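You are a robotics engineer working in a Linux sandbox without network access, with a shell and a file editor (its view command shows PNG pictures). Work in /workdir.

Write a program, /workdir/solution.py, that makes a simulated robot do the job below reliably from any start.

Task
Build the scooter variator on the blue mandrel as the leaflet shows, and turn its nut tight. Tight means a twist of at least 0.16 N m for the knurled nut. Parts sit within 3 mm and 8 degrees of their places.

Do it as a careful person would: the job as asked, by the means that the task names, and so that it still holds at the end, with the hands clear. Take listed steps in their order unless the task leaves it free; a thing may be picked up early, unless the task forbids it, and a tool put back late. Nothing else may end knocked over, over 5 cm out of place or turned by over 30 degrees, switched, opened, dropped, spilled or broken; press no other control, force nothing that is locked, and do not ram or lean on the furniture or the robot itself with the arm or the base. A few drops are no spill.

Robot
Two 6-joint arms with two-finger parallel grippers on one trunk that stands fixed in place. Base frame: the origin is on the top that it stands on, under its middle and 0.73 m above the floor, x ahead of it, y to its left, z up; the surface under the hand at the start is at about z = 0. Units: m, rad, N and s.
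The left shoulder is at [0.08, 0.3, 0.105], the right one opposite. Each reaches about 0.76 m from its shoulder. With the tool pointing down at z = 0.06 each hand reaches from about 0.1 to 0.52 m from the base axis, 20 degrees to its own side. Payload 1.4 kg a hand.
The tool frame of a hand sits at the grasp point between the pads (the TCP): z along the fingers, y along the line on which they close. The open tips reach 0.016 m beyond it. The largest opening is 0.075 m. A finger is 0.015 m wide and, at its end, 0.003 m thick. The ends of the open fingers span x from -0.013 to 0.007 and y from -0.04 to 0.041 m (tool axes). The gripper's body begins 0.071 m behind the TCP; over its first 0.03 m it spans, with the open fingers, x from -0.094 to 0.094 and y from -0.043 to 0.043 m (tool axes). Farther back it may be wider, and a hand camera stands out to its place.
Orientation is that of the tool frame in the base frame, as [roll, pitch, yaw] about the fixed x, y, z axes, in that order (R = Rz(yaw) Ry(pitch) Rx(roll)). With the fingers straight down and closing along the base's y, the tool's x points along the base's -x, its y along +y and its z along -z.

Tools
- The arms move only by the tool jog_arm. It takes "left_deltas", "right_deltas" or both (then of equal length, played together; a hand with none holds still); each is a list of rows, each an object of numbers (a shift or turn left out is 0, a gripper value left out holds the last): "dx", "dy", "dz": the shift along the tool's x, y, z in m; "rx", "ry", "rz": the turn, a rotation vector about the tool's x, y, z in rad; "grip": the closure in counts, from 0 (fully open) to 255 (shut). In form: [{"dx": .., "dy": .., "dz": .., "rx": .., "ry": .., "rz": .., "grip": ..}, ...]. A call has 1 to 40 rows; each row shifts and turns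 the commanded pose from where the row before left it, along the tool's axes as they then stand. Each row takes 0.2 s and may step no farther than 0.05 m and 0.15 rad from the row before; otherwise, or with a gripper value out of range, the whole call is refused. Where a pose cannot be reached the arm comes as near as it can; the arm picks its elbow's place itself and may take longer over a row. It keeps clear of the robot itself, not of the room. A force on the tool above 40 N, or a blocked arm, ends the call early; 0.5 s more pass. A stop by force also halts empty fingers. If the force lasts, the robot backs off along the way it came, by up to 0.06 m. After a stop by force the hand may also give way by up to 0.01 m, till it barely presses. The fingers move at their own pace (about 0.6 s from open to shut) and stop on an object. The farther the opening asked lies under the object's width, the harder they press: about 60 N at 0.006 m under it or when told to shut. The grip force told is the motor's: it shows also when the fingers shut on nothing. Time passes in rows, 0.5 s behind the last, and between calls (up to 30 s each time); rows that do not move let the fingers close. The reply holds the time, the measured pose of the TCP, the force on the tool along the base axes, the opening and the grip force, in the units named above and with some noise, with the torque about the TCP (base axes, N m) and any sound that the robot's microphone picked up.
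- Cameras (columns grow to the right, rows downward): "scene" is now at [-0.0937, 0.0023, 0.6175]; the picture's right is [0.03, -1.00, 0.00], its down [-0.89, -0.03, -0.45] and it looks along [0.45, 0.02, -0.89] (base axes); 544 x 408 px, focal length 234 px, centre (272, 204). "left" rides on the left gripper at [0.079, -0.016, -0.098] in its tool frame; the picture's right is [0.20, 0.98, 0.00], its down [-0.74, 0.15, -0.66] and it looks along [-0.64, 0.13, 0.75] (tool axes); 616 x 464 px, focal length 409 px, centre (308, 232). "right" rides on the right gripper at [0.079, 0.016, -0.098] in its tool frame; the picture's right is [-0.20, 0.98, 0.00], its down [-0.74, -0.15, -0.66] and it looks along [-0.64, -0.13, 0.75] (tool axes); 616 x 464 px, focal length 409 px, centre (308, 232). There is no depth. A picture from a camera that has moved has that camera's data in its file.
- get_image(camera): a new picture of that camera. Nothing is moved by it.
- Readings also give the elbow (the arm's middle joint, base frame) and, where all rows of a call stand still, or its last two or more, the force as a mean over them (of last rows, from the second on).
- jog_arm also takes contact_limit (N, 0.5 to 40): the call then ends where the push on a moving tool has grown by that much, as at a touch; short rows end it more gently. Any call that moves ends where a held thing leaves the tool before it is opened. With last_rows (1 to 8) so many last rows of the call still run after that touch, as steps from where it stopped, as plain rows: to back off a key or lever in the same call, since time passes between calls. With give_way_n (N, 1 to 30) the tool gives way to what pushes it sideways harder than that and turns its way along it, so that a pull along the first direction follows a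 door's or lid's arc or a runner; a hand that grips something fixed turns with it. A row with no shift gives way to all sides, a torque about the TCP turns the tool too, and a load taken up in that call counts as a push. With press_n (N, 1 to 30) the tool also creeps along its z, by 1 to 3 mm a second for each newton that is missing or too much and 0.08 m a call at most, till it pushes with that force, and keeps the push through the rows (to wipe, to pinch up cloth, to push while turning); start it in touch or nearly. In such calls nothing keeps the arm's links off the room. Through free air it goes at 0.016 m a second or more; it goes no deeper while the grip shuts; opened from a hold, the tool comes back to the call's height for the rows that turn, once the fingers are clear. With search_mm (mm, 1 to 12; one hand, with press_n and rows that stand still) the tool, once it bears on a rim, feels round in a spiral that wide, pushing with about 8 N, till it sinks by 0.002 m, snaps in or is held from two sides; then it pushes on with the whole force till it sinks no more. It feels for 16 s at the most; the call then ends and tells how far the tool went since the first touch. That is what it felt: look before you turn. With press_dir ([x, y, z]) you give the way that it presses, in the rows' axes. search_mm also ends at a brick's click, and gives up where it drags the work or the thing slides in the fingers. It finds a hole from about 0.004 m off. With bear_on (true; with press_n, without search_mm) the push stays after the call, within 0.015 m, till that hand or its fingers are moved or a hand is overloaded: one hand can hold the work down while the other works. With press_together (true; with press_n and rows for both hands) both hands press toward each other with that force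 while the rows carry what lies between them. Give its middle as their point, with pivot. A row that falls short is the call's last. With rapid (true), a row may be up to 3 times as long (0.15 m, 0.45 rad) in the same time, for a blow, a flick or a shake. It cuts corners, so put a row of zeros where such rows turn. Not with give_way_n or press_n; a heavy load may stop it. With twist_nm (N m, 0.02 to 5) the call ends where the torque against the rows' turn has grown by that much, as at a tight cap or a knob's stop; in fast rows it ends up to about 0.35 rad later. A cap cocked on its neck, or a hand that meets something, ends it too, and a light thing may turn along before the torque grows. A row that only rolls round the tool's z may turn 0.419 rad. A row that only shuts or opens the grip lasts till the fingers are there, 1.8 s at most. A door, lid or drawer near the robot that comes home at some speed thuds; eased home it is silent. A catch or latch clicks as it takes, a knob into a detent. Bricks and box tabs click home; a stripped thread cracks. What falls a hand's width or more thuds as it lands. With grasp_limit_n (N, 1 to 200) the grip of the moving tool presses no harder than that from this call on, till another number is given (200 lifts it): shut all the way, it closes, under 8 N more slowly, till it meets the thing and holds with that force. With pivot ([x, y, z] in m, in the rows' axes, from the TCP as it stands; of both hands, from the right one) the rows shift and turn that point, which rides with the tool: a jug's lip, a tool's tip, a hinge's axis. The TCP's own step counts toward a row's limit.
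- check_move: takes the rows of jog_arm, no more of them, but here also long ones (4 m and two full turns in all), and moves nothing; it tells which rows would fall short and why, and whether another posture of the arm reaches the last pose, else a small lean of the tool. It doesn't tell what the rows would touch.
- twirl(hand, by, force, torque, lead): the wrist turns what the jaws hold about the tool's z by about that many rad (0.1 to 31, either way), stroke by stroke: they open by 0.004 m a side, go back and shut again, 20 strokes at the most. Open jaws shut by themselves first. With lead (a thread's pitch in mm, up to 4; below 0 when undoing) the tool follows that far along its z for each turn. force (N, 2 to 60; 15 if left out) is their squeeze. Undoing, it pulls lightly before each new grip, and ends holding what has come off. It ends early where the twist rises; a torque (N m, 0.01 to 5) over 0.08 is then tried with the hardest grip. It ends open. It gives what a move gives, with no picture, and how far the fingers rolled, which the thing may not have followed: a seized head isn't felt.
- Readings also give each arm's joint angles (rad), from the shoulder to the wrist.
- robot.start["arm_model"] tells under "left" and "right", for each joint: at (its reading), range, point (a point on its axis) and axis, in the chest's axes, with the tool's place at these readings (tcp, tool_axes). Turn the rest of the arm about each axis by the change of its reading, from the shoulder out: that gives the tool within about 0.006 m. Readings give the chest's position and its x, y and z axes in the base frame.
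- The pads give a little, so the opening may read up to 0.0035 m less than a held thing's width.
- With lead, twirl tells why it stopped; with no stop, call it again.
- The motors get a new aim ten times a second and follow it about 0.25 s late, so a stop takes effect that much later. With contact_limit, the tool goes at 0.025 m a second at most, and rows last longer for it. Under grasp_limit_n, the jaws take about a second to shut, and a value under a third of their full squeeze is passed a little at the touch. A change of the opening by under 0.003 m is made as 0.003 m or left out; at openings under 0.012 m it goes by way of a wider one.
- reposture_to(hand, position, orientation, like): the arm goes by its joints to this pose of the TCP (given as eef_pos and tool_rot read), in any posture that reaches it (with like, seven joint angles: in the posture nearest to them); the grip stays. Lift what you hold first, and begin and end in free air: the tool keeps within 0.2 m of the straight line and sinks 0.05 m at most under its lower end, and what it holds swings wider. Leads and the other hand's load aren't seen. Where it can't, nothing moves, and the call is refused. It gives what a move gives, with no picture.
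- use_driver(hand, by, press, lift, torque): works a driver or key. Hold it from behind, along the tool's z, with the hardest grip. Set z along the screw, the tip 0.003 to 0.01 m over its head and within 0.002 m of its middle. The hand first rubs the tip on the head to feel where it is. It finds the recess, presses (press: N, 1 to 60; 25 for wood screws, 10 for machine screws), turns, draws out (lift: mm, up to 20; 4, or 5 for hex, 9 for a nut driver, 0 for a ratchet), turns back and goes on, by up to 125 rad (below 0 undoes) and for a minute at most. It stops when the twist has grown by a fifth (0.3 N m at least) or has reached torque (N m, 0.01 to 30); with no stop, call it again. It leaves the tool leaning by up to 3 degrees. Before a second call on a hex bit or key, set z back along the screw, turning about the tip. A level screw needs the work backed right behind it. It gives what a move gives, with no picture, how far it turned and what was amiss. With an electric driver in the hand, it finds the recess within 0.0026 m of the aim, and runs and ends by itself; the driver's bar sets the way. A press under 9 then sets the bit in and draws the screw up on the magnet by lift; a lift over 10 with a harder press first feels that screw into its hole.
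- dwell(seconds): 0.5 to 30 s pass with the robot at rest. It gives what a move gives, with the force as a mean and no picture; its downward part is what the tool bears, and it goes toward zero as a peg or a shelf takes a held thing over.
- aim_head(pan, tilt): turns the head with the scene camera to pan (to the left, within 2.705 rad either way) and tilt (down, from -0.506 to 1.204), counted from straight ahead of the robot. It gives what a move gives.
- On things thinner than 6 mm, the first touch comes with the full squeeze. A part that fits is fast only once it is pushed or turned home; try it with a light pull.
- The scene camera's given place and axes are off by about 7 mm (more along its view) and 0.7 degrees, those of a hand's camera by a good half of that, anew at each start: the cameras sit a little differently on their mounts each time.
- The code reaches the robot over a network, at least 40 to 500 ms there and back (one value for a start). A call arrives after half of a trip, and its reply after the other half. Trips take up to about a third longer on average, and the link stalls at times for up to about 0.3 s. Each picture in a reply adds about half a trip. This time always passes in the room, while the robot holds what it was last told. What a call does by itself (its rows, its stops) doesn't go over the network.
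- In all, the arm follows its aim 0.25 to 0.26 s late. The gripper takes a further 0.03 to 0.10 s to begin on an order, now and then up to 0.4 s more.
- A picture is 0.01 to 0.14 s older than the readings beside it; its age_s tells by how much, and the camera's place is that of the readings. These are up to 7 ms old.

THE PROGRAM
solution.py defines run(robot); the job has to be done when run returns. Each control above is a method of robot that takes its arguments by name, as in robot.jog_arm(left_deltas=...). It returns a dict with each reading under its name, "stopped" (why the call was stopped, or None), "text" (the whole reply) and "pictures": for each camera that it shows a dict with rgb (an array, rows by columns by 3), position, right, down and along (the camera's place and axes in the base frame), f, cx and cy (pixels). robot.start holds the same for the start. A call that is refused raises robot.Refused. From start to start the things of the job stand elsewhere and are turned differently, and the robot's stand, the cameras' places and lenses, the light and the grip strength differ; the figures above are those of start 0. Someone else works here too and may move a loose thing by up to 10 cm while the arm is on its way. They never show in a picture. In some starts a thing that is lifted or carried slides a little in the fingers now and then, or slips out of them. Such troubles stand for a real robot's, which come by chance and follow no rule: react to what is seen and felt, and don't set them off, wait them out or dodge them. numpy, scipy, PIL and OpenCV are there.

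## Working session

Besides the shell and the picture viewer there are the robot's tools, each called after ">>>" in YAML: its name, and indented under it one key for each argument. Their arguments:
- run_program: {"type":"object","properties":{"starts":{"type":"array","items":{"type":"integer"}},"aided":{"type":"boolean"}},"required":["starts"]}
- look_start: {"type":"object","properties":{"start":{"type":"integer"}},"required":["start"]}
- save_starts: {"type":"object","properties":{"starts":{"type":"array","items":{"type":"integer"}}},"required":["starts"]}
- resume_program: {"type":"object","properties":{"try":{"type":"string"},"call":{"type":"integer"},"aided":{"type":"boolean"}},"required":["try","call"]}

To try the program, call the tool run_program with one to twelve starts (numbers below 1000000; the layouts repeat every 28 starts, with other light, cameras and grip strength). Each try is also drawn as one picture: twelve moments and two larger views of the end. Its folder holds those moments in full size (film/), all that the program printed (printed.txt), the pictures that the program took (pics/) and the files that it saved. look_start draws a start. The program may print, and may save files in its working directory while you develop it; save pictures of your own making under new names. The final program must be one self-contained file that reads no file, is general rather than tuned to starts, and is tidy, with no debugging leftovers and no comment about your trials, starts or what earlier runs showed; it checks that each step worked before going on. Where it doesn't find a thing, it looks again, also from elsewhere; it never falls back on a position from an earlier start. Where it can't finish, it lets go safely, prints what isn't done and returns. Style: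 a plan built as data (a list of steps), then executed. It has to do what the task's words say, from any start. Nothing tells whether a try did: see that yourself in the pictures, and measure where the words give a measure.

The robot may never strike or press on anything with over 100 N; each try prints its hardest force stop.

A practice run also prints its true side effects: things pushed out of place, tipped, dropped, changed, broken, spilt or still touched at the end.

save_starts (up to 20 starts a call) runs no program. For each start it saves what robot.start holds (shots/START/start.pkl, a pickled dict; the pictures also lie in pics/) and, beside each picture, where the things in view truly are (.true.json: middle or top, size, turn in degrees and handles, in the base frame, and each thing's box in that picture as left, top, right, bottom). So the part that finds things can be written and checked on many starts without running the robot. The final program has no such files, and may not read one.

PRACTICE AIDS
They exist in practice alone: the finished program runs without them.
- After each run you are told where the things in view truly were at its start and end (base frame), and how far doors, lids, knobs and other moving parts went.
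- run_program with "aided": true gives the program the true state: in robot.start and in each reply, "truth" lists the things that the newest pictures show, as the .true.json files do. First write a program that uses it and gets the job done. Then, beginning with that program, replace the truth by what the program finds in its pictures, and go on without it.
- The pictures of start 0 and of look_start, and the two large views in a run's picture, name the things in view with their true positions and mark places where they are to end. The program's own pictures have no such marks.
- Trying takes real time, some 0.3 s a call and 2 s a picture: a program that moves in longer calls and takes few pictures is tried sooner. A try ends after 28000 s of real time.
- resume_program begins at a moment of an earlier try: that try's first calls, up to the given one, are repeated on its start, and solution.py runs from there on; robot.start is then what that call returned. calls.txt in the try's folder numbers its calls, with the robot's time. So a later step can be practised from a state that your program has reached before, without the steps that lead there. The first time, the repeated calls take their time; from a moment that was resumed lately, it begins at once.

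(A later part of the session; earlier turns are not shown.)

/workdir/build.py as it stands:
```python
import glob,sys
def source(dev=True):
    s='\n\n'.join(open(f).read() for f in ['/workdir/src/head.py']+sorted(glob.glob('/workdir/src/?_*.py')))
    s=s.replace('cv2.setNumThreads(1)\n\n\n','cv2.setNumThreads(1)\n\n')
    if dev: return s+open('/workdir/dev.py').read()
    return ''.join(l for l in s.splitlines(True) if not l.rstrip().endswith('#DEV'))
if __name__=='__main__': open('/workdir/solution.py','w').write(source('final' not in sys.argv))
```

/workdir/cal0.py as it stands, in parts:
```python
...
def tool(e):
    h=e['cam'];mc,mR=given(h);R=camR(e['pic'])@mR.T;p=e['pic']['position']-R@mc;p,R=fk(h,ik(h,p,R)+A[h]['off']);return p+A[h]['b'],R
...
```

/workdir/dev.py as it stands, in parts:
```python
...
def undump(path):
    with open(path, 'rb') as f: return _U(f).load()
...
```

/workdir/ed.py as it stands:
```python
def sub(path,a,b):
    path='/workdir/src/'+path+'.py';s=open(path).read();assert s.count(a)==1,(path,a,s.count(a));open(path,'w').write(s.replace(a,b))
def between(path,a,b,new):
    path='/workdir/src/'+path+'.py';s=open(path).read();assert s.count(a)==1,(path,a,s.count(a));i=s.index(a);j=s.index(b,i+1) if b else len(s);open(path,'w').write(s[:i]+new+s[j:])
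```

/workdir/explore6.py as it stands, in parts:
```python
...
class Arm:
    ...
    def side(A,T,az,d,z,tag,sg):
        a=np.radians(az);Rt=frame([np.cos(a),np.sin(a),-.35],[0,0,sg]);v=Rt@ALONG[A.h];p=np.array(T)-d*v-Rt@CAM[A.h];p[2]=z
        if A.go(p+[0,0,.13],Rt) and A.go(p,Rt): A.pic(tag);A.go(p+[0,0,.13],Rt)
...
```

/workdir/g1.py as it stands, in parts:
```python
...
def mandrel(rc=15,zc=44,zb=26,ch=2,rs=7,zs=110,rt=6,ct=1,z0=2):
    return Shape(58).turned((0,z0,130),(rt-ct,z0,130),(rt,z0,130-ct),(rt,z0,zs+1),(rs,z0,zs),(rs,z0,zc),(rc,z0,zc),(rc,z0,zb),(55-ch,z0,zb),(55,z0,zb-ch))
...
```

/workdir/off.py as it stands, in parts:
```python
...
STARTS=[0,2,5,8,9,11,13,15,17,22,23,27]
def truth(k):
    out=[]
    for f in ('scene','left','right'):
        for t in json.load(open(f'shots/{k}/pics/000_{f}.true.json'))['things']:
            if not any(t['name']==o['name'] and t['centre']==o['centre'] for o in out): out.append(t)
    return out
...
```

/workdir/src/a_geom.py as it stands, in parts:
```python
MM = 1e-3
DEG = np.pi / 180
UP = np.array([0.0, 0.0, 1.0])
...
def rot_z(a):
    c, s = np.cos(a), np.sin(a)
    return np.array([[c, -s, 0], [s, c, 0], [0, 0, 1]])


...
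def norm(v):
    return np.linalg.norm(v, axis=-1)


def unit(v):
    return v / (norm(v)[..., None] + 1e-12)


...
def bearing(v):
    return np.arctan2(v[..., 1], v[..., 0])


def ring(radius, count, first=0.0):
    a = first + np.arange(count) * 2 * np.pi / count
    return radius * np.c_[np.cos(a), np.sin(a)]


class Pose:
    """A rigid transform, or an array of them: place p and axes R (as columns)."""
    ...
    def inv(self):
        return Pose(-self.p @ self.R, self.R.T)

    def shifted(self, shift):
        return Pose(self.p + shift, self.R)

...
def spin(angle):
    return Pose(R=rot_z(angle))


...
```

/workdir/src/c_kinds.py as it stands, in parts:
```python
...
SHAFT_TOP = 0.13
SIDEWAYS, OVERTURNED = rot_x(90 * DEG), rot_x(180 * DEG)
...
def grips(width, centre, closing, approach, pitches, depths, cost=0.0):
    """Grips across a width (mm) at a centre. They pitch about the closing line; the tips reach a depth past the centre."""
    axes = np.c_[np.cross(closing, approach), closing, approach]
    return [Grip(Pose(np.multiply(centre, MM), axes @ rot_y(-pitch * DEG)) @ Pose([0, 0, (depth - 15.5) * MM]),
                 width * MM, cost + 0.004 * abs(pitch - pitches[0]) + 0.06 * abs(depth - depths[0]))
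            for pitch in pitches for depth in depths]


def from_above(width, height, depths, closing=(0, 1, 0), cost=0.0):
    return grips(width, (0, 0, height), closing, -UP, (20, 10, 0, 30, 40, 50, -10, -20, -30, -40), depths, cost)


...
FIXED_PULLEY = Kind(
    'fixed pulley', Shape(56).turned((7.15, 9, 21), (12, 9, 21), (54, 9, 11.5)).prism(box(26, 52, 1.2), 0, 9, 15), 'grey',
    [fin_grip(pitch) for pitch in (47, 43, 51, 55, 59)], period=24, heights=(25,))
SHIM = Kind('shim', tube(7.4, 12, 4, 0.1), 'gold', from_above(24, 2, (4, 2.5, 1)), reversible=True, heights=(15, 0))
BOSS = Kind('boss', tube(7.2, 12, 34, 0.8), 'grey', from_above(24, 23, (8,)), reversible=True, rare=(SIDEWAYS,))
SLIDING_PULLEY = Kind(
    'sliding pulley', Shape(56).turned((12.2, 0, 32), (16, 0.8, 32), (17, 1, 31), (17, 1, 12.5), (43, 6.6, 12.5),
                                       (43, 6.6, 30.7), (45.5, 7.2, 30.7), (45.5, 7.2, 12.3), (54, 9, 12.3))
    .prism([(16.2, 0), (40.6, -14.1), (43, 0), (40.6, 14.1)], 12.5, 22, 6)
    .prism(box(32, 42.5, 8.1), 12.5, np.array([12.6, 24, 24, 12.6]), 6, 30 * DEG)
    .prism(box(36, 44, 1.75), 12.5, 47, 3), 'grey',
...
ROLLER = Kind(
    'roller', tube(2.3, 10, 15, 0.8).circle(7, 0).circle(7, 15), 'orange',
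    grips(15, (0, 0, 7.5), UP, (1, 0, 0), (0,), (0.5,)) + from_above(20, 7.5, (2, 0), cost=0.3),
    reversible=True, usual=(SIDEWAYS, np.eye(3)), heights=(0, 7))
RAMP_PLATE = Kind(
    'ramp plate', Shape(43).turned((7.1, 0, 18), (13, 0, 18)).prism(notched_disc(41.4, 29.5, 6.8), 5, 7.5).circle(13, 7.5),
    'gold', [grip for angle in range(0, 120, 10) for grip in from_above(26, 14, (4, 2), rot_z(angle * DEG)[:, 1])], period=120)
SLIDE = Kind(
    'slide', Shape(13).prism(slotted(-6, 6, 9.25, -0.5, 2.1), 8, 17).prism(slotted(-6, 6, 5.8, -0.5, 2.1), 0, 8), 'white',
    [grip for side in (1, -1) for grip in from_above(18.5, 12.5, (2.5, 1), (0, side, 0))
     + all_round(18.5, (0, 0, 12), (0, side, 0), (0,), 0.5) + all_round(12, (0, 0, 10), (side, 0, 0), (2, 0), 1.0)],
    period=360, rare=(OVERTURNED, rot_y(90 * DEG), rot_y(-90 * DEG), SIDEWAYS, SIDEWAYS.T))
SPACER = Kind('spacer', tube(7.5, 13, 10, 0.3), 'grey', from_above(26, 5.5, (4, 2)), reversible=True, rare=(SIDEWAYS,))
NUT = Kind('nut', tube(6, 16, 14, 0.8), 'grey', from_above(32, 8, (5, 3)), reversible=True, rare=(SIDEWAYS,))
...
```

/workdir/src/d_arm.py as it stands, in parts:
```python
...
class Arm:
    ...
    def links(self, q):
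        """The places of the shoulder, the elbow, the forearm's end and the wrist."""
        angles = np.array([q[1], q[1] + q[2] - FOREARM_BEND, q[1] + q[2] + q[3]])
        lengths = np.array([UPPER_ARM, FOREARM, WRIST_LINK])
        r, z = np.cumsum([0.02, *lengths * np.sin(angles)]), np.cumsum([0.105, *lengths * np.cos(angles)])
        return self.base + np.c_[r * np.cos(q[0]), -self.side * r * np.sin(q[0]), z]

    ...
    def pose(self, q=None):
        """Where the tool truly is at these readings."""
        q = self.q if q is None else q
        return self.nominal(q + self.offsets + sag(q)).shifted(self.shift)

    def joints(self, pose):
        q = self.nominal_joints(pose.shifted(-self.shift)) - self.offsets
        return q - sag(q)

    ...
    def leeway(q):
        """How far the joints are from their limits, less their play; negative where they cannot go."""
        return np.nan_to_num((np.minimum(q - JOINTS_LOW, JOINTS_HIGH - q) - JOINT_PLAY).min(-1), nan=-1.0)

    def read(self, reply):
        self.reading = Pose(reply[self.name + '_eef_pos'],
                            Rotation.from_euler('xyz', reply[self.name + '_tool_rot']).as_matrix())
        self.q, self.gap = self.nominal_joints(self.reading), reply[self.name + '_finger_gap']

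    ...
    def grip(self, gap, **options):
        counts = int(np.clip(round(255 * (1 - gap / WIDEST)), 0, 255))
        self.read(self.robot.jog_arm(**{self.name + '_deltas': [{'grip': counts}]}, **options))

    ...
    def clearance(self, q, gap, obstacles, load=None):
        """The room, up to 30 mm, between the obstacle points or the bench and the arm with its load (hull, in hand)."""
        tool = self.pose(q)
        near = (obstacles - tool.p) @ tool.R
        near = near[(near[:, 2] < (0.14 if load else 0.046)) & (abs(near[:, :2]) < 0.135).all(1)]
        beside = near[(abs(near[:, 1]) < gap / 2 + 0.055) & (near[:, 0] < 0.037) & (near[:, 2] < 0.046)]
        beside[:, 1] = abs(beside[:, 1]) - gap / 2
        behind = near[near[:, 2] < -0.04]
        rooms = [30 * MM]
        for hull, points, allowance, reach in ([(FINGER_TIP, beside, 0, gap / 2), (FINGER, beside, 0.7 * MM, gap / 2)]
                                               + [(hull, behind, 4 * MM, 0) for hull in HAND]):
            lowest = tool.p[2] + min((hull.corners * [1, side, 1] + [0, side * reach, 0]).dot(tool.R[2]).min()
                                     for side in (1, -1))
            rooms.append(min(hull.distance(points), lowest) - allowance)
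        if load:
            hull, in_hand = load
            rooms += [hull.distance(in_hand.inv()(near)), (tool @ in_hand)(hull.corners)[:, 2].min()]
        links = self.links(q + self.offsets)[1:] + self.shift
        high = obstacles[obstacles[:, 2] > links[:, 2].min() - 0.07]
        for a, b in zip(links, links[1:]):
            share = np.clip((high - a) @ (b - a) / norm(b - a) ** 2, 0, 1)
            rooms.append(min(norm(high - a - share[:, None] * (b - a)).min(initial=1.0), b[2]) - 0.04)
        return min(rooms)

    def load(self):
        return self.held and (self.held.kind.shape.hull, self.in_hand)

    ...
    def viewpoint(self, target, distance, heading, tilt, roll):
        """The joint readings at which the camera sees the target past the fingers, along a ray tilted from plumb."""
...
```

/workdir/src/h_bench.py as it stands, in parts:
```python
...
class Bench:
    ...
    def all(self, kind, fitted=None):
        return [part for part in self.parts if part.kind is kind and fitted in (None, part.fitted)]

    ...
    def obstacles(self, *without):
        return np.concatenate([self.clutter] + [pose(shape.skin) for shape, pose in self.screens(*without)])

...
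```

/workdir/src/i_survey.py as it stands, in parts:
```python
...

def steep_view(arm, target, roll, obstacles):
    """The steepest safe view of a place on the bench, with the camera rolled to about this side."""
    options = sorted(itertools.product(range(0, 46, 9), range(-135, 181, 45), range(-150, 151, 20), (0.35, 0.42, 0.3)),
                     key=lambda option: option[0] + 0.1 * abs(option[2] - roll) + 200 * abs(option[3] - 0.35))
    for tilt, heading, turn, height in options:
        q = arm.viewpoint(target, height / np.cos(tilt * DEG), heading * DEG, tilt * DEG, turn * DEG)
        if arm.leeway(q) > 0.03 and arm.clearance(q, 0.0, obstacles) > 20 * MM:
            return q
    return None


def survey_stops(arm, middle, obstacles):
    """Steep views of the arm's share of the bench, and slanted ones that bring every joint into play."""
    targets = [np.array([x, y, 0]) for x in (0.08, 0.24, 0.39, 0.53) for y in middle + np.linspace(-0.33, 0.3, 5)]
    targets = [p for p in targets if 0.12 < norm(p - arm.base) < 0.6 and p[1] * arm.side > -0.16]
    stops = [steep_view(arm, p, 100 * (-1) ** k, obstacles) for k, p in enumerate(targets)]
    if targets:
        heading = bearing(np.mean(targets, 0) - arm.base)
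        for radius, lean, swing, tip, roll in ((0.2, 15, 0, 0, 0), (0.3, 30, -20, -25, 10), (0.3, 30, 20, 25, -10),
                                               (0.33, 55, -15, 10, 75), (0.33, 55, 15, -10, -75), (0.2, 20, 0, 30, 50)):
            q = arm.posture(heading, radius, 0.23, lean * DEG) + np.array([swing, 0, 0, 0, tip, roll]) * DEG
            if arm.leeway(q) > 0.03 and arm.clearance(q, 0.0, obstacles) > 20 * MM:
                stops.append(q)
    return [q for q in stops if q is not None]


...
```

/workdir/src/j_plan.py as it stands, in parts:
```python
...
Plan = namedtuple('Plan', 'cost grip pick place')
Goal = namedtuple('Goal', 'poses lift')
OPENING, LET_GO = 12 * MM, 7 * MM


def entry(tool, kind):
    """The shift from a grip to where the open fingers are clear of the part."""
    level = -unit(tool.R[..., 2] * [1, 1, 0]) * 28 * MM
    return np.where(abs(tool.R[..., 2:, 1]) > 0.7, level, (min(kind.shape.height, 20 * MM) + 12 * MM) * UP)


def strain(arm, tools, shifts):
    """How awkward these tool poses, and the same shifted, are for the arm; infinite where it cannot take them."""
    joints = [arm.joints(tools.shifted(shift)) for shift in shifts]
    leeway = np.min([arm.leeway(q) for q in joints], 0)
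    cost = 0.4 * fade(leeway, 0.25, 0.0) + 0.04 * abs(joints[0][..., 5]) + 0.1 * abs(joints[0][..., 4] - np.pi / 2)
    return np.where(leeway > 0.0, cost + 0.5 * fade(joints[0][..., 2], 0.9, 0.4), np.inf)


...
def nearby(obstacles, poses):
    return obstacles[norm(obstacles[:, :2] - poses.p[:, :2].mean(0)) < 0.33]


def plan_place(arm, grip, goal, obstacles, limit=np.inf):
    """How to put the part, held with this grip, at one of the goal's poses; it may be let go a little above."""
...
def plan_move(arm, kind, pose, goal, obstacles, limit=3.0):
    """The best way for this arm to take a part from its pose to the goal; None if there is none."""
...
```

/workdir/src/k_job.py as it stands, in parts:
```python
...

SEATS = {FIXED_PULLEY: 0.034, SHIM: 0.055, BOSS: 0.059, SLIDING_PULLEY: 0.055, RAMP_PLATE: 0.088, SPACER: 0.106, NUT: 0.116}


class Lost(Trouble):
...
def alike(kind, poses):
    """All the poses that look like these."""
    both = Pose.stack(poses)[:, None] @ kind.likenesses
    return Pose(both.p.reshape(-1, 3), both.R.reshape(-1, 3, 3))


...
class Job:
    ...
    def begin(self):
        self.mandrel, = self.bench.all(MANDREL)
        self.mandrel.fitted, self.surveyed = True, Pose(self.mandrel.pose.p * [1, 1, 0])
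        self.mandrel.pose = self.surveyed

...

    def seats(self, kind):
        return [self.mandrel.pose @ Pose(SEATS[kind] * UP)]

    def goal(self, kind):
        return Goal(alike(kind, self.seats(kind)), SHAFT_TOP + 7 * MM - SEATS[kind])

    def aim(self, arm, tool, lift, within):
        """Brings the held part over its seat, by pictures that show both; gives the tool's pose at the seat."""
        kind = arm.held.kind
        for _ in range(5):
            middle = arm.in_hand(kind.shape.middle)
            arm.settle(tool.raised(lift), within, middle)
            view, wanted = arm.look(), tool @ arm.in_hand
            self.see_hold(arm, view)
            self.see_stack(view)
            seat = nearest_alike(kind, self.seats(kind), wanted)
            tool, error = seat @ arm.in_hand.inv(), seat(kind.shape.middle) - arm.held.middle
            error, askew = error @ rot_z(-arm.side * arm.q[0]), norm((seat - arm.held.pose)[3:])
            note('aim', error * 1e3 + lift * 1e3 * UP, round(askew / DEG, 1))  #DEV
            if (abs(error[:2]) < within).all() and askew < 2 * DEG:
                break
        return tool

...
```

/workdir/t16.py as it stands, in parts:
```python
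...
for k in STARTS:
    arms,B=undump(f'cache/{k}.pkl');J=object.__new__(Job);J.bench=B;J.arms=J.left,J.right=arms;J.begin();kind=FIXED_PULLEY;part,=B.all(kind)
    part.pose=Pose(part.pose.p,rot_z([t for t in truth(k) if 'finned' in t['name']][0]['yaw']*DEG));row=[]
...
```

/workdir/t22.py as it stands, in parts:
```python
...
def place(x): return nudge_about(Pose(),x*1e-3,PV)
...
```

View /workdir/start0/pics/000_scene.png

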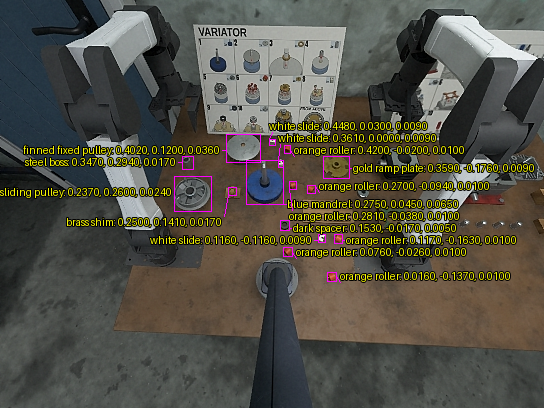

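```bash
cd /workdir && ls v runs | head -100; cat shots/0/pics/000_scene.true.json | head -c 3500; cat mont.py; cat x1.py
```

```text
runs:
003_start0
004_start0
005_start0
006_start0
007_start0
007_start1
007_start2
007_start3
008_start0
008_start11
008_start13
008_start15
008_start17
008_start2
008_start22
008_start23
008_start27
008_start5
008_start8
008_start9
009_start15
010_start11
010_start2
011_start0
011_start11
011_start13
011_start17
011_start2
011_start23
011_start5
011_start8
011_start9

v:
a.png
b.png
c.png
h0.png
h11.png
h13.png
h15.png
h17.png
h2.png
h22.png
h23.png
h27.png
h5.png
h8.png
h9.png
m.png
n.png
{"time_s": 0.0, "things": [{"name": "blue mandrel", "centre": [0.275, 0.045, 0.065], "size": [0.11, 0.11, 0.13], "yaw": -90.0, "tilt": 0, "foot_top_z": [0.0, 0.13], "box": [246, 160, 283, 204]}, {"name": "finned fixed pulley", "centre": [0.402, 0.12, 0.036], "size": [0.108, 0.108, 0.021], "yaw": -93.0, "tilt": 0, "foot_top_z": [0.025, 0.046], "box": [226, 134, 260, 162]}, {"name": "brass shim", "centre": [0.25, 0.141, 0.017], "size": [0.024, 0.024, 0.004], "yaw": -88.0, "tilt": 0, "foot_top_z": [0.015, 0.019], "box": [228, 187, 236, 195]}, {"name": "steel boss", "centre": [0.347, 0.294, 0.017], "size": [0.024, 0.024, 0.034], "yaw": -45.0, "tilt": 0, "foot_top_z": [0.0, 0.034], "box": [182, 156, 193, 169]}, {"name": "sliding pulley", "centre": [0.237, 0.26, 0.024], "size": [0.108, 0.108, 0.047], "yaw": -3.0, "tilt": 0, "foot_top_z": [0.0, 0.047], "box": [174, 176, 211, 211]}, {"name": "orange roller", "centre": [0.42, -0.02, 0.01], "size": [0.02, 0.015, 0.02], "yaw": 79.0, "tilt": 0, "foot_top_z": [0.0, 0.02], "box": [284, 145, 290, 153]}, {"name": "orange roller", "centre": [0.016, -0.137, 0.01], "size": [0.02, 0.015, 0.02], "yaw": 27.0, "tilt": 0, "foot_top_z":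 [0.0, 0.02], "box": [327, 272, 336, 281]}, {"name": "orange roller", "centre": [0.27, -0.094, 0.01], "size": [0.02, 0.015, 0.02], "yaw": 146.0, "tilt": 0, "foot_top_z": [0.0, 0.02], "box": [307, 185, 315, 193]}, {"name": "orange roller", "centre": [0.076, -0.026, 0.01], "size": [0.02, 0.015, 0.02], "yaw": 45.0, "tilt": 0, "foot_top_z": [0.0, 0.02], "box": [283, 247, 292, 256]}, {"name": "orange roller", "centre": [0.117, -0.163, 0.01], "size": [0.02, 0.015, 0.02], "yaw": 153.0, "tilt": 0, "foot_top_z": [0.0, 0.02], "box": [334, 234, 342, 243]}, {"name": "orange roller", "centre": [0.281, -0.038, 0.01], "size": [0.02, 0.015, 0.02], "yaw": 26.0, "tilt": 0, "foot_top_z": [0.0, 0.02], "box": [289, 181, 296, 189]}, {"name": "gold ramp plate", "centre": [0.359, -0.176, 0.009], "size": [0.083, 0.082, 0.018], "yaw": 114.0, "tilt": 0, "foot_top_z": [0.0, 0.018], "box": [323, 156, 349, 178]}, {"name": "white slide", "centre": [0.361, 0.0, 0.009], "size": [0.012, 0.019, 0.017], "yaw": 108.0, "tilt": 0, "foot_top_z": [0.0, 0.017], "box": [278, 160, 283, 167]}, {"name": "white slide", "centre": [0.116, -0.116, 0.009], "size": [0.012, 0.019, 0.017], "yaw": -112.0, "tilt": 0, "foot_top_z": [0.0, 0.017], "box": [318, 234, 325, 242]}, {"name": "white slide", "centre": [0.448, 0.03, 0.009], "size": [0.012, 0.019, 0.017], "yaw": -6.0, "tilt": 0, "foot_top_z": [0.0, 0.017], "box": [269, 139, 275, 145]}, {"name": "dark spacer", "centre": [0.153, -0.017, 0.005], "size": [0.026, 0.026, 0.01], "yaw": 89.0, "tilt": 0, "foot_top_z": [0.0, 0.01], "box": [280, 220, 289, 230]}]}import sys,cv2,numpy as np
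def mont(files,out,cols=3,scale=1.0,rot=False,crop=None):
    ims=[]
    for f in files:
        im=cv2.imread(f) if isinstance(f,str) else f
        if crop: im=im[crop[1]:crop[3],crop[0]:crop[2]]
        if rot: im=im[::-1,::-1]
        im=cv2.resize(im,None,fx=scale,fy=scale,interpolation=cv2.INTER_CUBIC if scale>1 else cv2.INTER_AREA)
        if isinstance(f,str): cv2.putText(im,f.split('/')[-1][:-4],(4,16),0,0.5,(0,255,255),1)
        ims.append(im)
    h=max(i.shape[0] for i in ims);w=max(i.shape[1] for i in ims)
    ims=[np.pad(i,((0,h-i.shape[0]),(0,w-i.shape[1]),(0,0))) for i in ims]
    while len(ims)%cols: ims.append(np.zeros_like(ims[0]))
    cv2.imwrite(out,np.vstack([np.hstack(ims[i:i+cols]) for i in range(0,len(ims),cols)]))
if __name__=='__main__':
    import argparse
    a=argparse.ArgumentParser();a.add_argument('f',nargs='+');a.add_argument('-c',type=int,default=3);a.add_argument('-s',type=float,default=1);a.add_argument('-r',action='store_true');a.add_argument('-o',default='v/m.png');a.add_argument('-k',type=int,nargs=4)
    a=a.parse_args();mont(a.f,a.o,a.c,a.s,a.r,a.k)

def rim(side,pitch,past):
    w=12/np.cos(pitch*DEG)+past*.45
    return Grip(Pose([.053,0,0],rot_y(-(90+pitch)*DEG)@rot_z(side*90*DEG))@Pose([0,-side*w/2*MM,(past-15.5)*MM]),w*MM,0)
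def fins(n,pitch):
    half=(n-1)*11.25*DEG;w=2*(53*np.sin(half)+np.cos(half));c,s=np.cos(pitch*DEG),np.sin(pitch*DEG)
    return Grip(spin(half)@Pose([np.sqrt(54**2-w*w/4)*MM,0,.0093],[[-s,0,-c],[0,1,0],[c,0,-s]])@Pose([-.0078,0,-.0055]),w*MM,0)
VAR={2:('rim',20,3),17:('rim',20,6),5:('rim',25,3),9:('rim',30,3),15:('rim',30,3),13:('rim',35,2),27:('rim',25,5),0:('fin',2,55),8:('fin',4,55),11:('fin',4,62),22:('fin',2,55),23:('fin',1,45)}
def entry(tool,kind):
    return -unit(tool.R[...,2]*[1,1,0])*20*MM
def variant(k):
    v=VAR[k];FIXED_PULLEY.grips=[rim(s,*v[1:]) for s in(1,-1)] if v[0]=='rim' else [fins(*v[1:])]
def experiment(job):
    k=start_number();variant(k);arm=job.left;kind=FIXED_PULLEY;part,=job.bench.all(kind)
    tr=lambda:[(np.array(t['centre'])*1e3,t['tilt'],t['yaw']) for t in _R.truth if 'pulley' in t['name'] and 'sliding' not in t['name']]
    yaw=[t for t in json.load(open(f'/workdir/shots/{k}/pics/000_scene.true.json'))['things'] if 'finned' in t['name']][0]['yaw']*DEG
    part.pose=Pose(part.pose.p,rot_z(yaw))
    plan=plan_move(arm,kind,part.pose,job.goal(kind),job.bench.obstacles(part),9);note(VAR[k],plan.cost)
    tool=plan.pick.tool;on=part.pose.inv()@tool;out=entry(tool,kind)
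    arm.grip(plan.grip.width+OPENING);job.travel(arm,tool.shifted(out));arm.settle(tool.shifted(out),point=(0,0,.012))
    job.see_part(part,arm.look());part.pose=Pose(part.pose.p,rot_z(yaw));tool=part.pose@on
    arm.settle(tool.shifted(out),point=(0,0,.012))
    arm.go_straight(tool,8*MM,learn=.3);note('at',(tool-arm.pose())*1e3);arm.settle(tool,point=(0,0,.012),tries=2);note('at',(tool-arm.pose())*1e3);arm.look();note(tr())
    arm.grip(0);note('gap',arm.gap*1e3,plan.grip.width*1e3,(tool-arm.pose())*1e3);arm.look();note(tr())
    arm.go_straight(tool.raised(.04),5*MM);note('gap',arm.gap*1e3,(tool-arm.pose())*1e3);arm.look();note(tr())
    job.robot.dwell(seconds=25);arm.look();note(tr())
    arm.go_straight(tool.raised(.12),30*MM);arm.go_straight(tool.raised(.05),30*MM);arm.look();note(tr(),arm.gap*1e3)
PLAN=[PLAN[0],Step('x',experiment,())]
```

```bash
cd /workdir && python mont.py v/a.png v/b.png v/c.png -c 2 -s 0.5 && python -c "
import cv2
for f in 'abcn': print(cv2.imread(f'v/{f}.png').shape)"; ls runs/00[3-6]_start0/pics | head -150 | tr '\n' ' '
```

```text
(1160, 1120, 3)
(1224, 1632, 3)
(1632, 1632, 3)
(840, 1680, 3)
runs/003_start0/pics: 000_left.json 000_left.png 000_right.json 000_right.png 000_scene.json 000_scene.png 005_left.json 005_left.png 008_left.json 008_left.png 010_left.json 010_left.png 012_left.json 012_left.png 015_left.json 015_left.png 017_left.json 017_left.png 019_left.json 019_left.png 025_left.json 025_left.png 030_left.json 030_left.png 035_left.json 035_left.png 040_left.json 040_left.png 045_left.json 045_left.png 049_left.json 049_left.png 054_left.json 054_left.png 060_right.json 060_right.png 065_right.json 065_right.png 070_right.json 070_right.png  runs/004_start0/pics: 000_left.json 000_left.png 000_right.json 000_right.png 000_scene.json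 000_scene.png 047_left.json 047_left.png 050_left.json 050_left.png 052_left.json 052_left.png 055_left.json 055_left.png 057_left.json 057_left.png 060_left.json 060_left.png 062_left.json 062_left.png 065_left.json 065_left.png 067_left.json 067_left.png 070_left.json 070_left.png 072_left.json 072_left.png 075_left.json 075_left.png 077_left.json 077_left.png 080_left.json 080_left.png 082_left.json 082_left.png 085_left.json 085_left.png 087_left.json 087_left.png 090_left.json 090_left.png 092_left.json 092_left.png 095_left.json 095_left.png 097_left.json 097_left.png 099_left.json 099_left.png 102_left.json 102_left.png 104_left.json 104_left.png 150_right.json 150_right.png 153_right.json 153_right.png 155_right.json 155_right.png 157_right.json 157_right.png 159_right.json 159_right.png 161_right.json 161_right.png 164_right.json 164_right.png 166_right.json 166_right.png 168_right.json 168_right.png 171_right.json 171_right.png 173_right.json 173_right.png 175_right.json 175_right.png 177_right.json 177_right.png 180_right.json 180_right.png 182_right.json 182_right.png 184_right.json 184_right.png 186_right.json 186_right.png 189_right.json 189_right.png 191_right.json 191_right.png 193_right.json 193_right.png 196_right.json 196_right.png 198_right.json 198_right.png 200_right.json 200_right.png 202_right.json 202_right.png  runs/005_start0/pics: 000_left.json 000_left.png 000_right.json 
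```

```bash
cd /workdir && ls runs/005_start0/pics runs/006_start0/pics | tr '\n' ' ' | sed 's/[0-9]*_[a-z]*.json//g'; python mont.py runs/003_start0/pics/0[1-5]*_left.png -c 4 -s 0.45 -r
```

```text
runs/005_start0/pics:  000_left.png  000_right.png  000_scene.png  005_left.png  007_left.png  010_left.png  015_left.png  020_left.png  023_left.png  030_left.png  033_left.png  038_left.png  040_left.png  043_left.png  048_left.png  050_left.png  053_left.png  055_left.png  062_right.png  067_right.png  070_right.png  072_right.png  075_right.png  077_right.png  082_right.png  085_right.png  093_right.png  096_right.png  099_right.png  101_right.png  103_right.png  105_right.png  runs/006_start0/pics:  000_left.png  000_right.png  000_scene.png  011_left.png  014_right.png  015_left.png  019_right.png  020_left.png  023_right.png  025_left.png  028_right.png  029_left.png  033_right.png  034_left.png  058_right.png  066_right.png  074_right.png  083_right.png  092_right.png  100_right.png  111_left.png  119_left.png  127_left.png  135_left.png  143_left.png  151_left.png 
```

View /workdir/v/m.png

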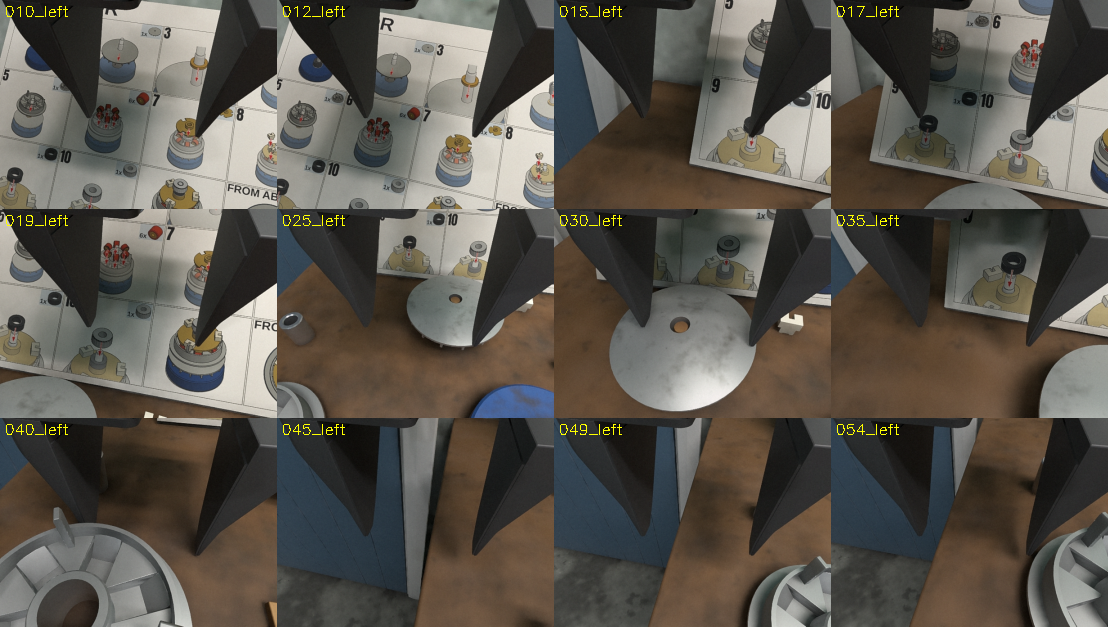

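View /workdir/v/a.png

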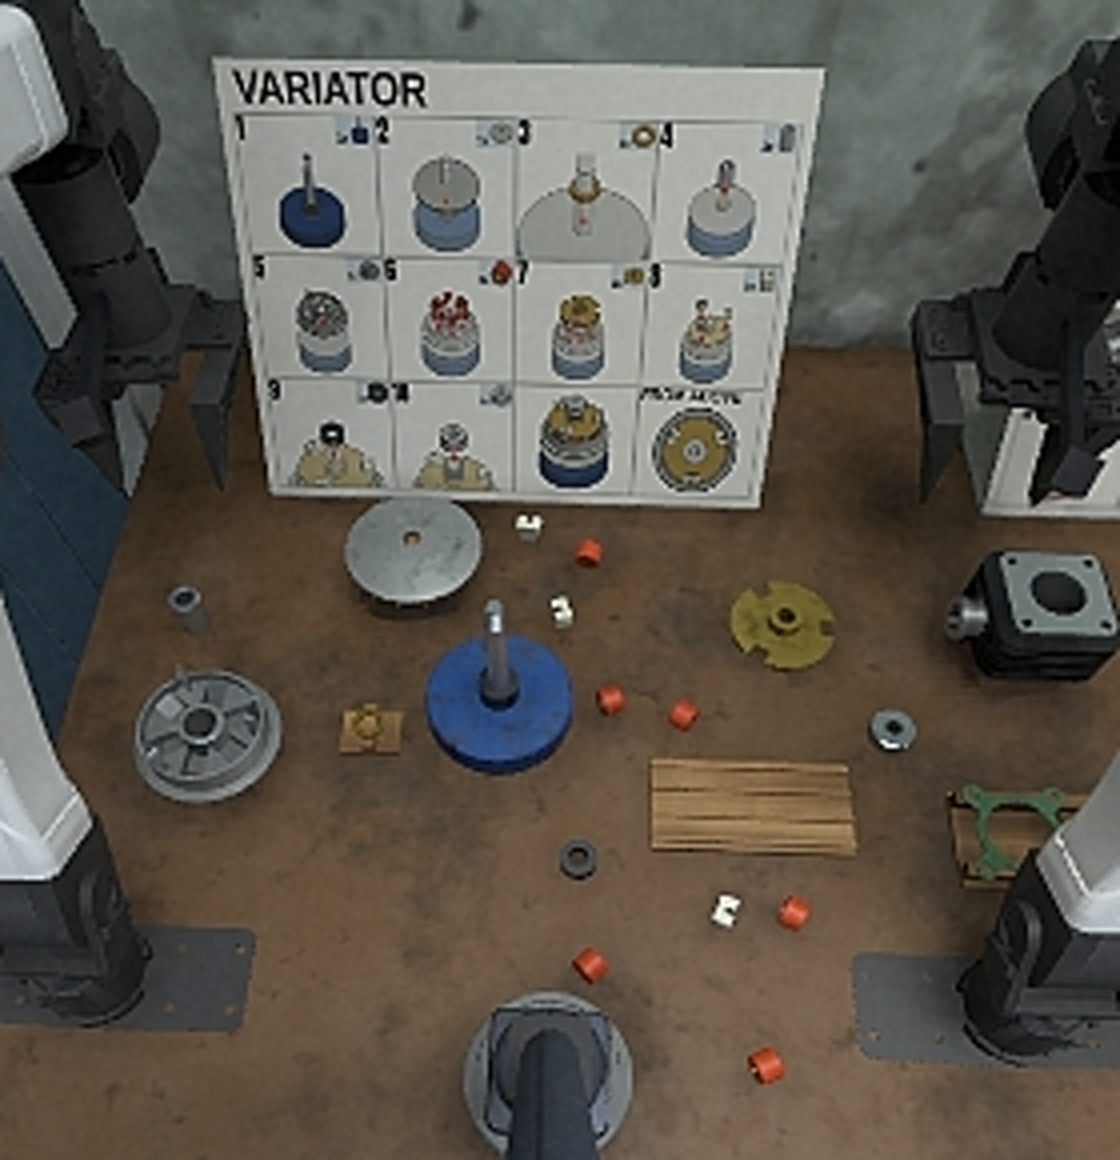

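```bash
cd /workdir && python - <<'E'
from ed import *
sub('c_kinds',"+ from_above(20, 7.5, (2, 0), cost=0.3),","\n    + [grip for pitch in range(0, 180, 10) for grip in grips(20, (0, 0, 7.5), (0, 1, 0), -UP, (pitch,), (4, 2), 0.6)],")
sub('c_kinds',"(0,), (0.5,)) \n","(0,), (1.5, 0))\n")
between('j_plan',"Goal = namedtuple","def strain",'''Goal = namedtuple('Goal', 'poses lift')
OPENING, LET_GO = 12 * MM, 6 * MM


def entry(tool, kind):
    """The shift from a grip to where the open fingers are clear of the part."""
    if kind is FIXED_PULLEY:
        return -unit(tool.R[..., 2] * [1, 1, 0]) * 20 * MM
    return (min(kind.shape.height, 20 * MM) + 12 * MM) * UP


''')
between('k_job',"    def seats(","    def aim(",'''    def seats(self, kind):
        """The places on the stack that are still free for this kind."""
        pulley, = self.bench.all(SLIDING_PULLEY)
        if kind is ROLLER:
            seats = [pulley.pose @ spin(angle * DEG) @ ROLLER_SEAT for angle in range(30, 360, 60)]
        elif kind is SLIDE:
            seats = [pulley.pose @ spin(angle * DEG) @ SLIDE_SEAT for angle in range(0, 360, 120)]
        else:
            outward = bearing(self.surveyed.p - self.left.base)
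            yaws = {SLIDING_PULLEY: (outward, outward + np.pi), RAMP_PLATE: (pulley.pose.yaw,),
                    FIXED_PULLEY: (0, 12 * DEG)}.get(kind, (0,))
            seats = [self.mandrel.pose @ Pose(SEATS[kind] * UP, rot_z(yaw - self.mandrel.pose.yaw)) for yaw in yaws]
        return [seat for seat in seats
                if all(norm(seat(kind.shape.middle) - part.middle) > 10 * MM for part in self.bench.all(kind, True))]

    def goal(self, kind):
        return Goal(alike(kind, self.seats(kind)), SHAFT_TOP + 8 * MM - SEATS[kind] if kind in SEATS else 33 * MM)

''')
sub('k_job',"NUT: 0.116}\n","NUT: 0.116}\nROLLER_SEAT, SLIDE_SEAT = Pose([0.028, 0.0075, 0.023], SIDEWAYS), Pose([0.036, 0, 0.0325])\n")
E
cat > t11.py <<'E'
exec(open('off.py').read())
np.set_printoptions(precision=0,suppress=True,linewidth=200)
ORDER=[FIXED_PULLEY,SHIM,BOSS,SLIDING_PULLEY]+[ROLLER]*6+[RAMP_PLATE]+[SLIDE]*3+[SPACER,NUT]
for k in map(int,sys.argv[1:]):
    arms,B=undump(f'cache/{k}.pkl');J=object.__new__(Job);J.bench=B;J.arms=J.left,J.right=arms;J.begin();t0=time.time()
    out=[]
    for kind in ORDER:
        goal=J.goal(kind);plans=[(plan_move(J.left,kind,p.pose,goal,B.obstacles(p)),p) for p in B.all(kind,False)]
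        ok=[x for x in plans if x[0]]
        if ok:
            plan,part=min(ok,key=lambda x:x[0].cost);part.pose=plan.place.tool@plan.grip.tool.inv()
            out.append(f'{kind.name[:3]} g{kind.grips.index(plan.grip)} {plan.cost:.1f} s{plan.place.spare*1e3:.0f}')
        else:
            part=plans[0][1];pl=min((plan_place(J.left,g,goal,nearby(B.obstacles(part),goal.poses)) for g in kind.grips),key=lambda h:h.cost)
            out.append(f'{kind.name[:3]} NONE(r{norm(part.pose.p-J.left.base):.2f} place {pl.cost:.1f})');part.pose=J.seats(kind)[0]
        part.fitted=True
    print(k,f'r{norm(J.mandrel.pose.p-J.left.base):.2f}',round(time.time()-t0),' | '.join(out),flush=True)
E
(timeout 550 python t11.py 0 2 5 8 9 11 > a.txt 2>&1 & timeout 550 python t11.py 13 15 17 22 23 27 > b.txt 2>&1; wait); cat a.txt b.txt
```

```text
0 r0.33 56 fix g4 0.9 s0 | shi g5 0.5 s0 | bos g0 0.0 s0 | sli g0 0.3 s0 | rol g0 0.7 s3 | rol g0 0.7 s3 | rol g0 0.8 s3 | rol g0 0.8 s3 | rol g0 0.8 s3 | rol g1 0.8 s2 | ram g67 0.4 s0 | sli g3 0.2 s0 | sli g97 0.6 s0 | sli NONE(r0.47 place 0.2) | spa g3 0.3 s0 | nut g7 0.7 s0
2 r0.27 57 fix g0 0.7 s0 | shi g5 0.5 s0 | bos g0 0.0 s0 | sli g63 0.2 s0 | rol g0 0.7 s5 | rol g0 0.7 s3 | rol g1 0.8 s3 | rol g0 0.8 s5 | rol g0 0.8 s3 | rol g0 0.9 s3 | ram g61 0.3 s0 | sli g95 0.4 s0 | sli g5 0.6 s0 | sli g107 0.7 s0 | spa g3 0.4 s0 | nut g3 0.4 s0
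5 r0.33 52 fix g0 0.7 s0 | shi g0 0.5 s3 | bos g0 0.0 s0 | sli g0 0.4 s0 | rol g1 0.7 s3 | rol g1 0.7 s3 | rol g0 0.8 s5 | rol g1 0.8 s3 | rol g0 1.0 s3 | rol g0 1.4 s3 | ram g1 0.2 s0 | sli g1 0.4 s0 | sli g154 1.9 s5 | sli NONE(r0.70 place 0.4) | spa g3 1.3 s0 | nut g15 0.8 s0
8 r0.30 73 fix g2 0.7 s0 | shi g5 0.5 s0 | bos g0 0.0 s0 | sli g60 0.3 s0 | rol g0 0.7 s5 | rol g0 0.7 s3 | rol g0 0.8 s5 | rol g0 0.8 s5 | rol NONE(r0.51 place 0.7) | rol NONE(r0.55 place 0.7) | ram g121 0.2 s0 | sli g95 0.4 s0 | sli g3 0.7 s0 | sli NONE(r0.38 place 0.1) | spa g3 0.3 s0 | nut NONE(r0.61 place 0.0)
9 r0.33 76 fix g0 0.7 s0 | shi g5 0.5 s0 | bos g0 0.0 s0 | sli g60 0.3 s0 | rol g0 0.7 s5 | rol g0 0.7 s3 | rol g0 0.8 s5 | rol g0 0.8 s5 | rol g1 1.0 s2 | rol NONE(r0.37 place 0.8) | ram g67 0.4 s0 | sli g95 0.4 s0 | sli g1 0.4 s0 | sli g105 0.9 s0 | spa g3 0.4 s0 | nut g15 0.8 s0
11 r0.31 86 fix g2 0.7 s0 | shi g5 0.5 s0 | bos g0 0.0 s0 | sli g60 0.3 s0 | rol g0 0.7 s5 | rol g0 0.7 s3 | rol g0 0.7 s3 | rol g0 0.7 s3 | rol g0 1.4 s3 | rol NONE(r0.28 place 0.6) | ram g141 0.2 s0 | sli g3 0.2 s0 | sli g5 0.5 s0 | sli g93 0.8 s0 | spa g2 0.3 s0 | nut g3 0.2 s0
13 r0.32 82 fix g0 0.7 s0 | shi g5 0.5 s0 | bos g0 0.0 s0 | sli g0 0.4 s0 | rol g0 0.7 s3 | rol g0 0.7 s3 | rol g0 0.8 s5 | rol g0 0.9 s5 | rol g0 1.0 s3 | rol NONE(r0.59 place 0.7) | ram g201 0.3 s0 | sli g3 0.3 s0 | sli g92 0.6 s2 | sli NONE(r0.52 place 0.3) | spa g1 0.7 s0 | nut g3 0.3 s0
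15 r0.35 73 fix g3 1.1 s0 | shi g0 0.5 s3 | bos g0 0.0 s0 | sli g63 0.2 s0 | rol g0 0.7 s5 | rol g0 0.7 s3 | rol g0 0.8 s5 | rol g0 0.8 s5 | rol g1 0.9 s2 | rol NONE(r0.52 place 0.8) | ram g61 0.2 s0 | sli g101 0.8 s2 | sli NONE(r0.67 place 0.2) | sli NONE(r0.68 place 0.2) | spa NONE(r0.51 place 0.2) | nut g15 0.8 s0
17 r0.34 74 fix g0 0.7 s0 | shi g5 0.5 s0 | bos g0 0.0 s0 | sli g0 0.4 s0 | rol g0 0.7 s3 | rol g0 0.7 s3 | rol g0 0.8 s5 | rol g1 0.8 s3 | rol NONE(r0.64 place 0.7) | rol NONE(r0.54 place 0.7) | ram g61 0.2 s0 | sli g101 0.9 s2 | sli g60 1.7 s3 | sli NONE(r0.42 place 0.1) | spa g3 0.4 s0 | nut g3 0.6 s0
22 r0.40 41 fix NONE(r0.39 place 0.1) | shi g0 0.6 s3 | bos g0 0.0 s0 | sli g63 0.3 s0 | rol g0 0.7 s5 | rol g1 0.7 s3 | rol g1 0.8 s3 | rol g0 0.8 s5 | rol g0 1.1 s3 | rol NONE(r0.76 place 1.0) | ram g127 0.4 s0 | sli g92 0.5 s2 | sli g154 1.8 s3 | sli NONE(r0.59 place 0.4) | spa NONE(r0.65 place 0.2) | nut g1 0.4 s0
23 r0.37 83 fix g4 1.1 s0 | shi g0 0.5 s3 | bos g0 0.0 s0 | sli g60 0.3 s0 | rol g0 0.7 s5 | rol g0 0.7 s3 | rol g0 0.8 s5 | rol NONE(r0.51 place 0.7) | rol NONE(r0.65 place 0.7) | rol NONE(r0.68 place 0.8) | ram g61 0.3 s0 | sli g1 0.4 s0 | sli g99 0.7 s0 | sli NONE(r0.59 place 0.2) | spa g15 1.3 s0 | nut g3 0.4 s0
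27 r0.44 93 fix g0 0.7 s0 | shi g1 0.5 s2 | bos g3 0.1 s0 | sli g60 0.5 s0 | rol g0 0.7 s5 | rol g0 0.7 s3 | rol g1 1.0 s3 | rol NONE(r0.67 place 0.7) | rol NONE(r0.53 place 0.7) | rol NONE(r0.53 place inf) | ram g49 0.6 s0 | sli g6 0.7 s2 | sli g95 1.1 s0 | sli NONE(r0.60 place 0.5) | spa g1 0.5 s0 | nut NONE(r0.61 place 0.0)
```

```bash
cd /workdir && cp src/k_job.py k_job_old.py && python - <<'E'
from ed import *
between('i_survey',"def steep_view","def survey_stops",'''def safe_view(arm, target, options, obstacles):
    """The joint readings for the first safe one of these views (distance, heading, tilt, roll) with a free sight."""
    around = obstacles[norm((obstacles - target)[:, :2]) > 60 * MM]
    for distance, *angles in options:
        q = arm.viewpoint(target, distance, *np.multiply(angles, DEG))
        if arm.leeway(q) > 0.03 and arm.clearance(q, 0.0, obstacles) > 20 * MM:
            if angles[1] < 46 or distance_to_line(around, target, arm.pose(q)(arm.mount.p)) > 20 * MM:
                return q
    return None


def steep_view(arm, target, roll, obstacles):
    """The steepest safe view of a place on the bench, with the camera rolled to about this side."""
    options = sorted(itertools.product((0.35, 0.42, 0.3), range(-135, 181, 45), range(0, 46, 9), range(-150, 151, 20)),
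                     key=lambda option: 200 * abs(option[0] - 0.35) + option[2] + 0.1 * abs(option[3] - roll))
    return safe_view(arm, target, [(height / np.cos(tilt * DEG), heading, tilt, turn)
                                   for height, heading, tilt, turn in options], obstacles)


def flat_view(arm, target, obstacles):
    """A close and safe view of a place from the side."""
    options = itertools.product((60, 54, 48), (0.2, 0.25, 0.3), sorted(range(-100, 101, 20), key=abs), (0, 30, -30, 60, -60))
    return safe_view(arm, target, [(distance, heading, tilt, heading + roll) for tilt, distance, heading, roll in options],
                     obstacles)


''')
sub('a_geom',"def ring(",'''def distance_to_line(points, a, b):
    """How near the points come to the line from a to b."""
    share = np.clip((points - a) @ (b - a) / norm(b - a) ** 2, 0, 1)
    return norm(points - a - share[:, None] * (b - a)).min(initial=1.0)


def ring(''')
between('d_arm',"        for a, b in zip(links, links[1:]):\n            share","    def load(",'''        return min(rooms + [min(distance_to_line(high, a, b), b[2]) - 0.04 for a, b in zip(links, links[1:])])

''')
E
cat > t23.py <<'E'
exec(open('off.py').read())
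np.set_printoptions(precision=0,suppress=True,linewidth=200)
for k in STARTS:
    arms,B=undump(f'cache/{k}.pkl');a=arms[0];p,=B.all(FIXED_PULLEY);t0=time.time()
    q=flat_view(a,p.middle,B.obstacles())
    if q is None: print(k,None);continue
    c=a.pose(q)(a.mount.p);print(k,q/DEG,(c-p.middle)*1e3,round(time.time()-t0,1))
arms,B=undump('cache/22.pkl');J=object.__new__(Job);J.bench=B;J.arms=J.left,J.right=arms;J.begin();p,=B.all(FIXED_PULLEY);a=arms[0]
print(p.pose.p*1e3,[t['yaw'] for t in truth(22) if 'finned' in t['name']],p.pose.yaw/DEG)
ob=B.obstacles(p)
for g in FIXED_PULLEY.grips[:1]+FIXED_PULLEY.grips[-1:]:
    tools=p.pose@FIXED_PULLEY.likenesses@g.tool;s=strain(a,tools,(0,entry(tools,FIXED_PULLEY),.035*UP))
    for i in np.flatnonzero(np.isfinite(s)):
        q=a.joints(tools[i]);print(i,round(s[i],2),[round(1e3*a.clearance(x,g.width+OPENING,o),1) for x,o in((q,ob),(q,B.clutter),(q,p.pose(FIXED_PULLEY.shape.skin)),(a.joints(tools[i].shifted(entry(tools[i],FIXED_PULLEY))),ob))])
E
timeout 300 python t23.py
```

```text
0 [ 26. -12. 124.  29.  85.  -2.] [-153.   81.  100.] 0.0
2 [-34.   2. 114.  31.  80.  -5.] [-151.  -85.  100.] 0.0
5 [  2.   0. 114.  35.  81. -10.] [-172.   17.  100.] 0.0
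8 [  5. -22. 132.  35.  82.  -6.] [-171.   30.  100.] 0.0
9 [-10. -25. 134.  37.  80.  -5.] [-173.   -9.  100.] 0.0
11 [-52.  15.  97.  29.  79.  -7.] [-118. -127.  100.] 0.0
13 [ -9. -28. 135.  37.  80.  -5.] [-173.   -9.  100.] 0.0
15 [ -6. -15. 127.  33.  77.  -5.] [-173.    6.  100.] 0.0
17 [ -5. -14. 127.  31.  79.  -6.] [-173.    6.  100.] 0.0
22 [  9.  -4. 119.  33.  81.  -3.] [-168.   44.  100.] 0.0
23 [  9. -11. 123.  32.  78.  -3.] [-167.   48.  100.] 0.0
27 [  5. -10. 123.  35.  78.  -3.] [-170.   35.  100.] 0.0
[440. 201.  24.] [-87.0] 8.520681412100299
3 0.48 [np.float64(-37.7), np.float64(-37.7), np.float64(2.3), np.float64(-37.5)]
4 0.14 [np.float64(-5.0), np.float64(14.5), np.float64(2.4), np.float64(-5.3)]
9 0.14 [np.float64(-7.9), np.float64(14.5), np.float64(2.5), np.float64(-8.1)]
10 0.36 [np.float64(-24.6), np.float64(14.5), np.float64(2.4), np.float64(-25.6)]
3 0.31 [np.float64(-15.5), np.float64(-15.5), np.float64(2.6), np.float64(-31.3)]
4 0.12 [np.float64(3.0), np.float64(15.9), np.float64(2.6), np.float64(-2.1)]
9 0.12 [np.float64(2.5), np.float64(15.9), np.float64(2.7), np.float64(-1.7)]
10 0.22 [np.float64(-11.1), np.float64(15.9), np.float64(2.7), np.float64(-22.1)]
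```

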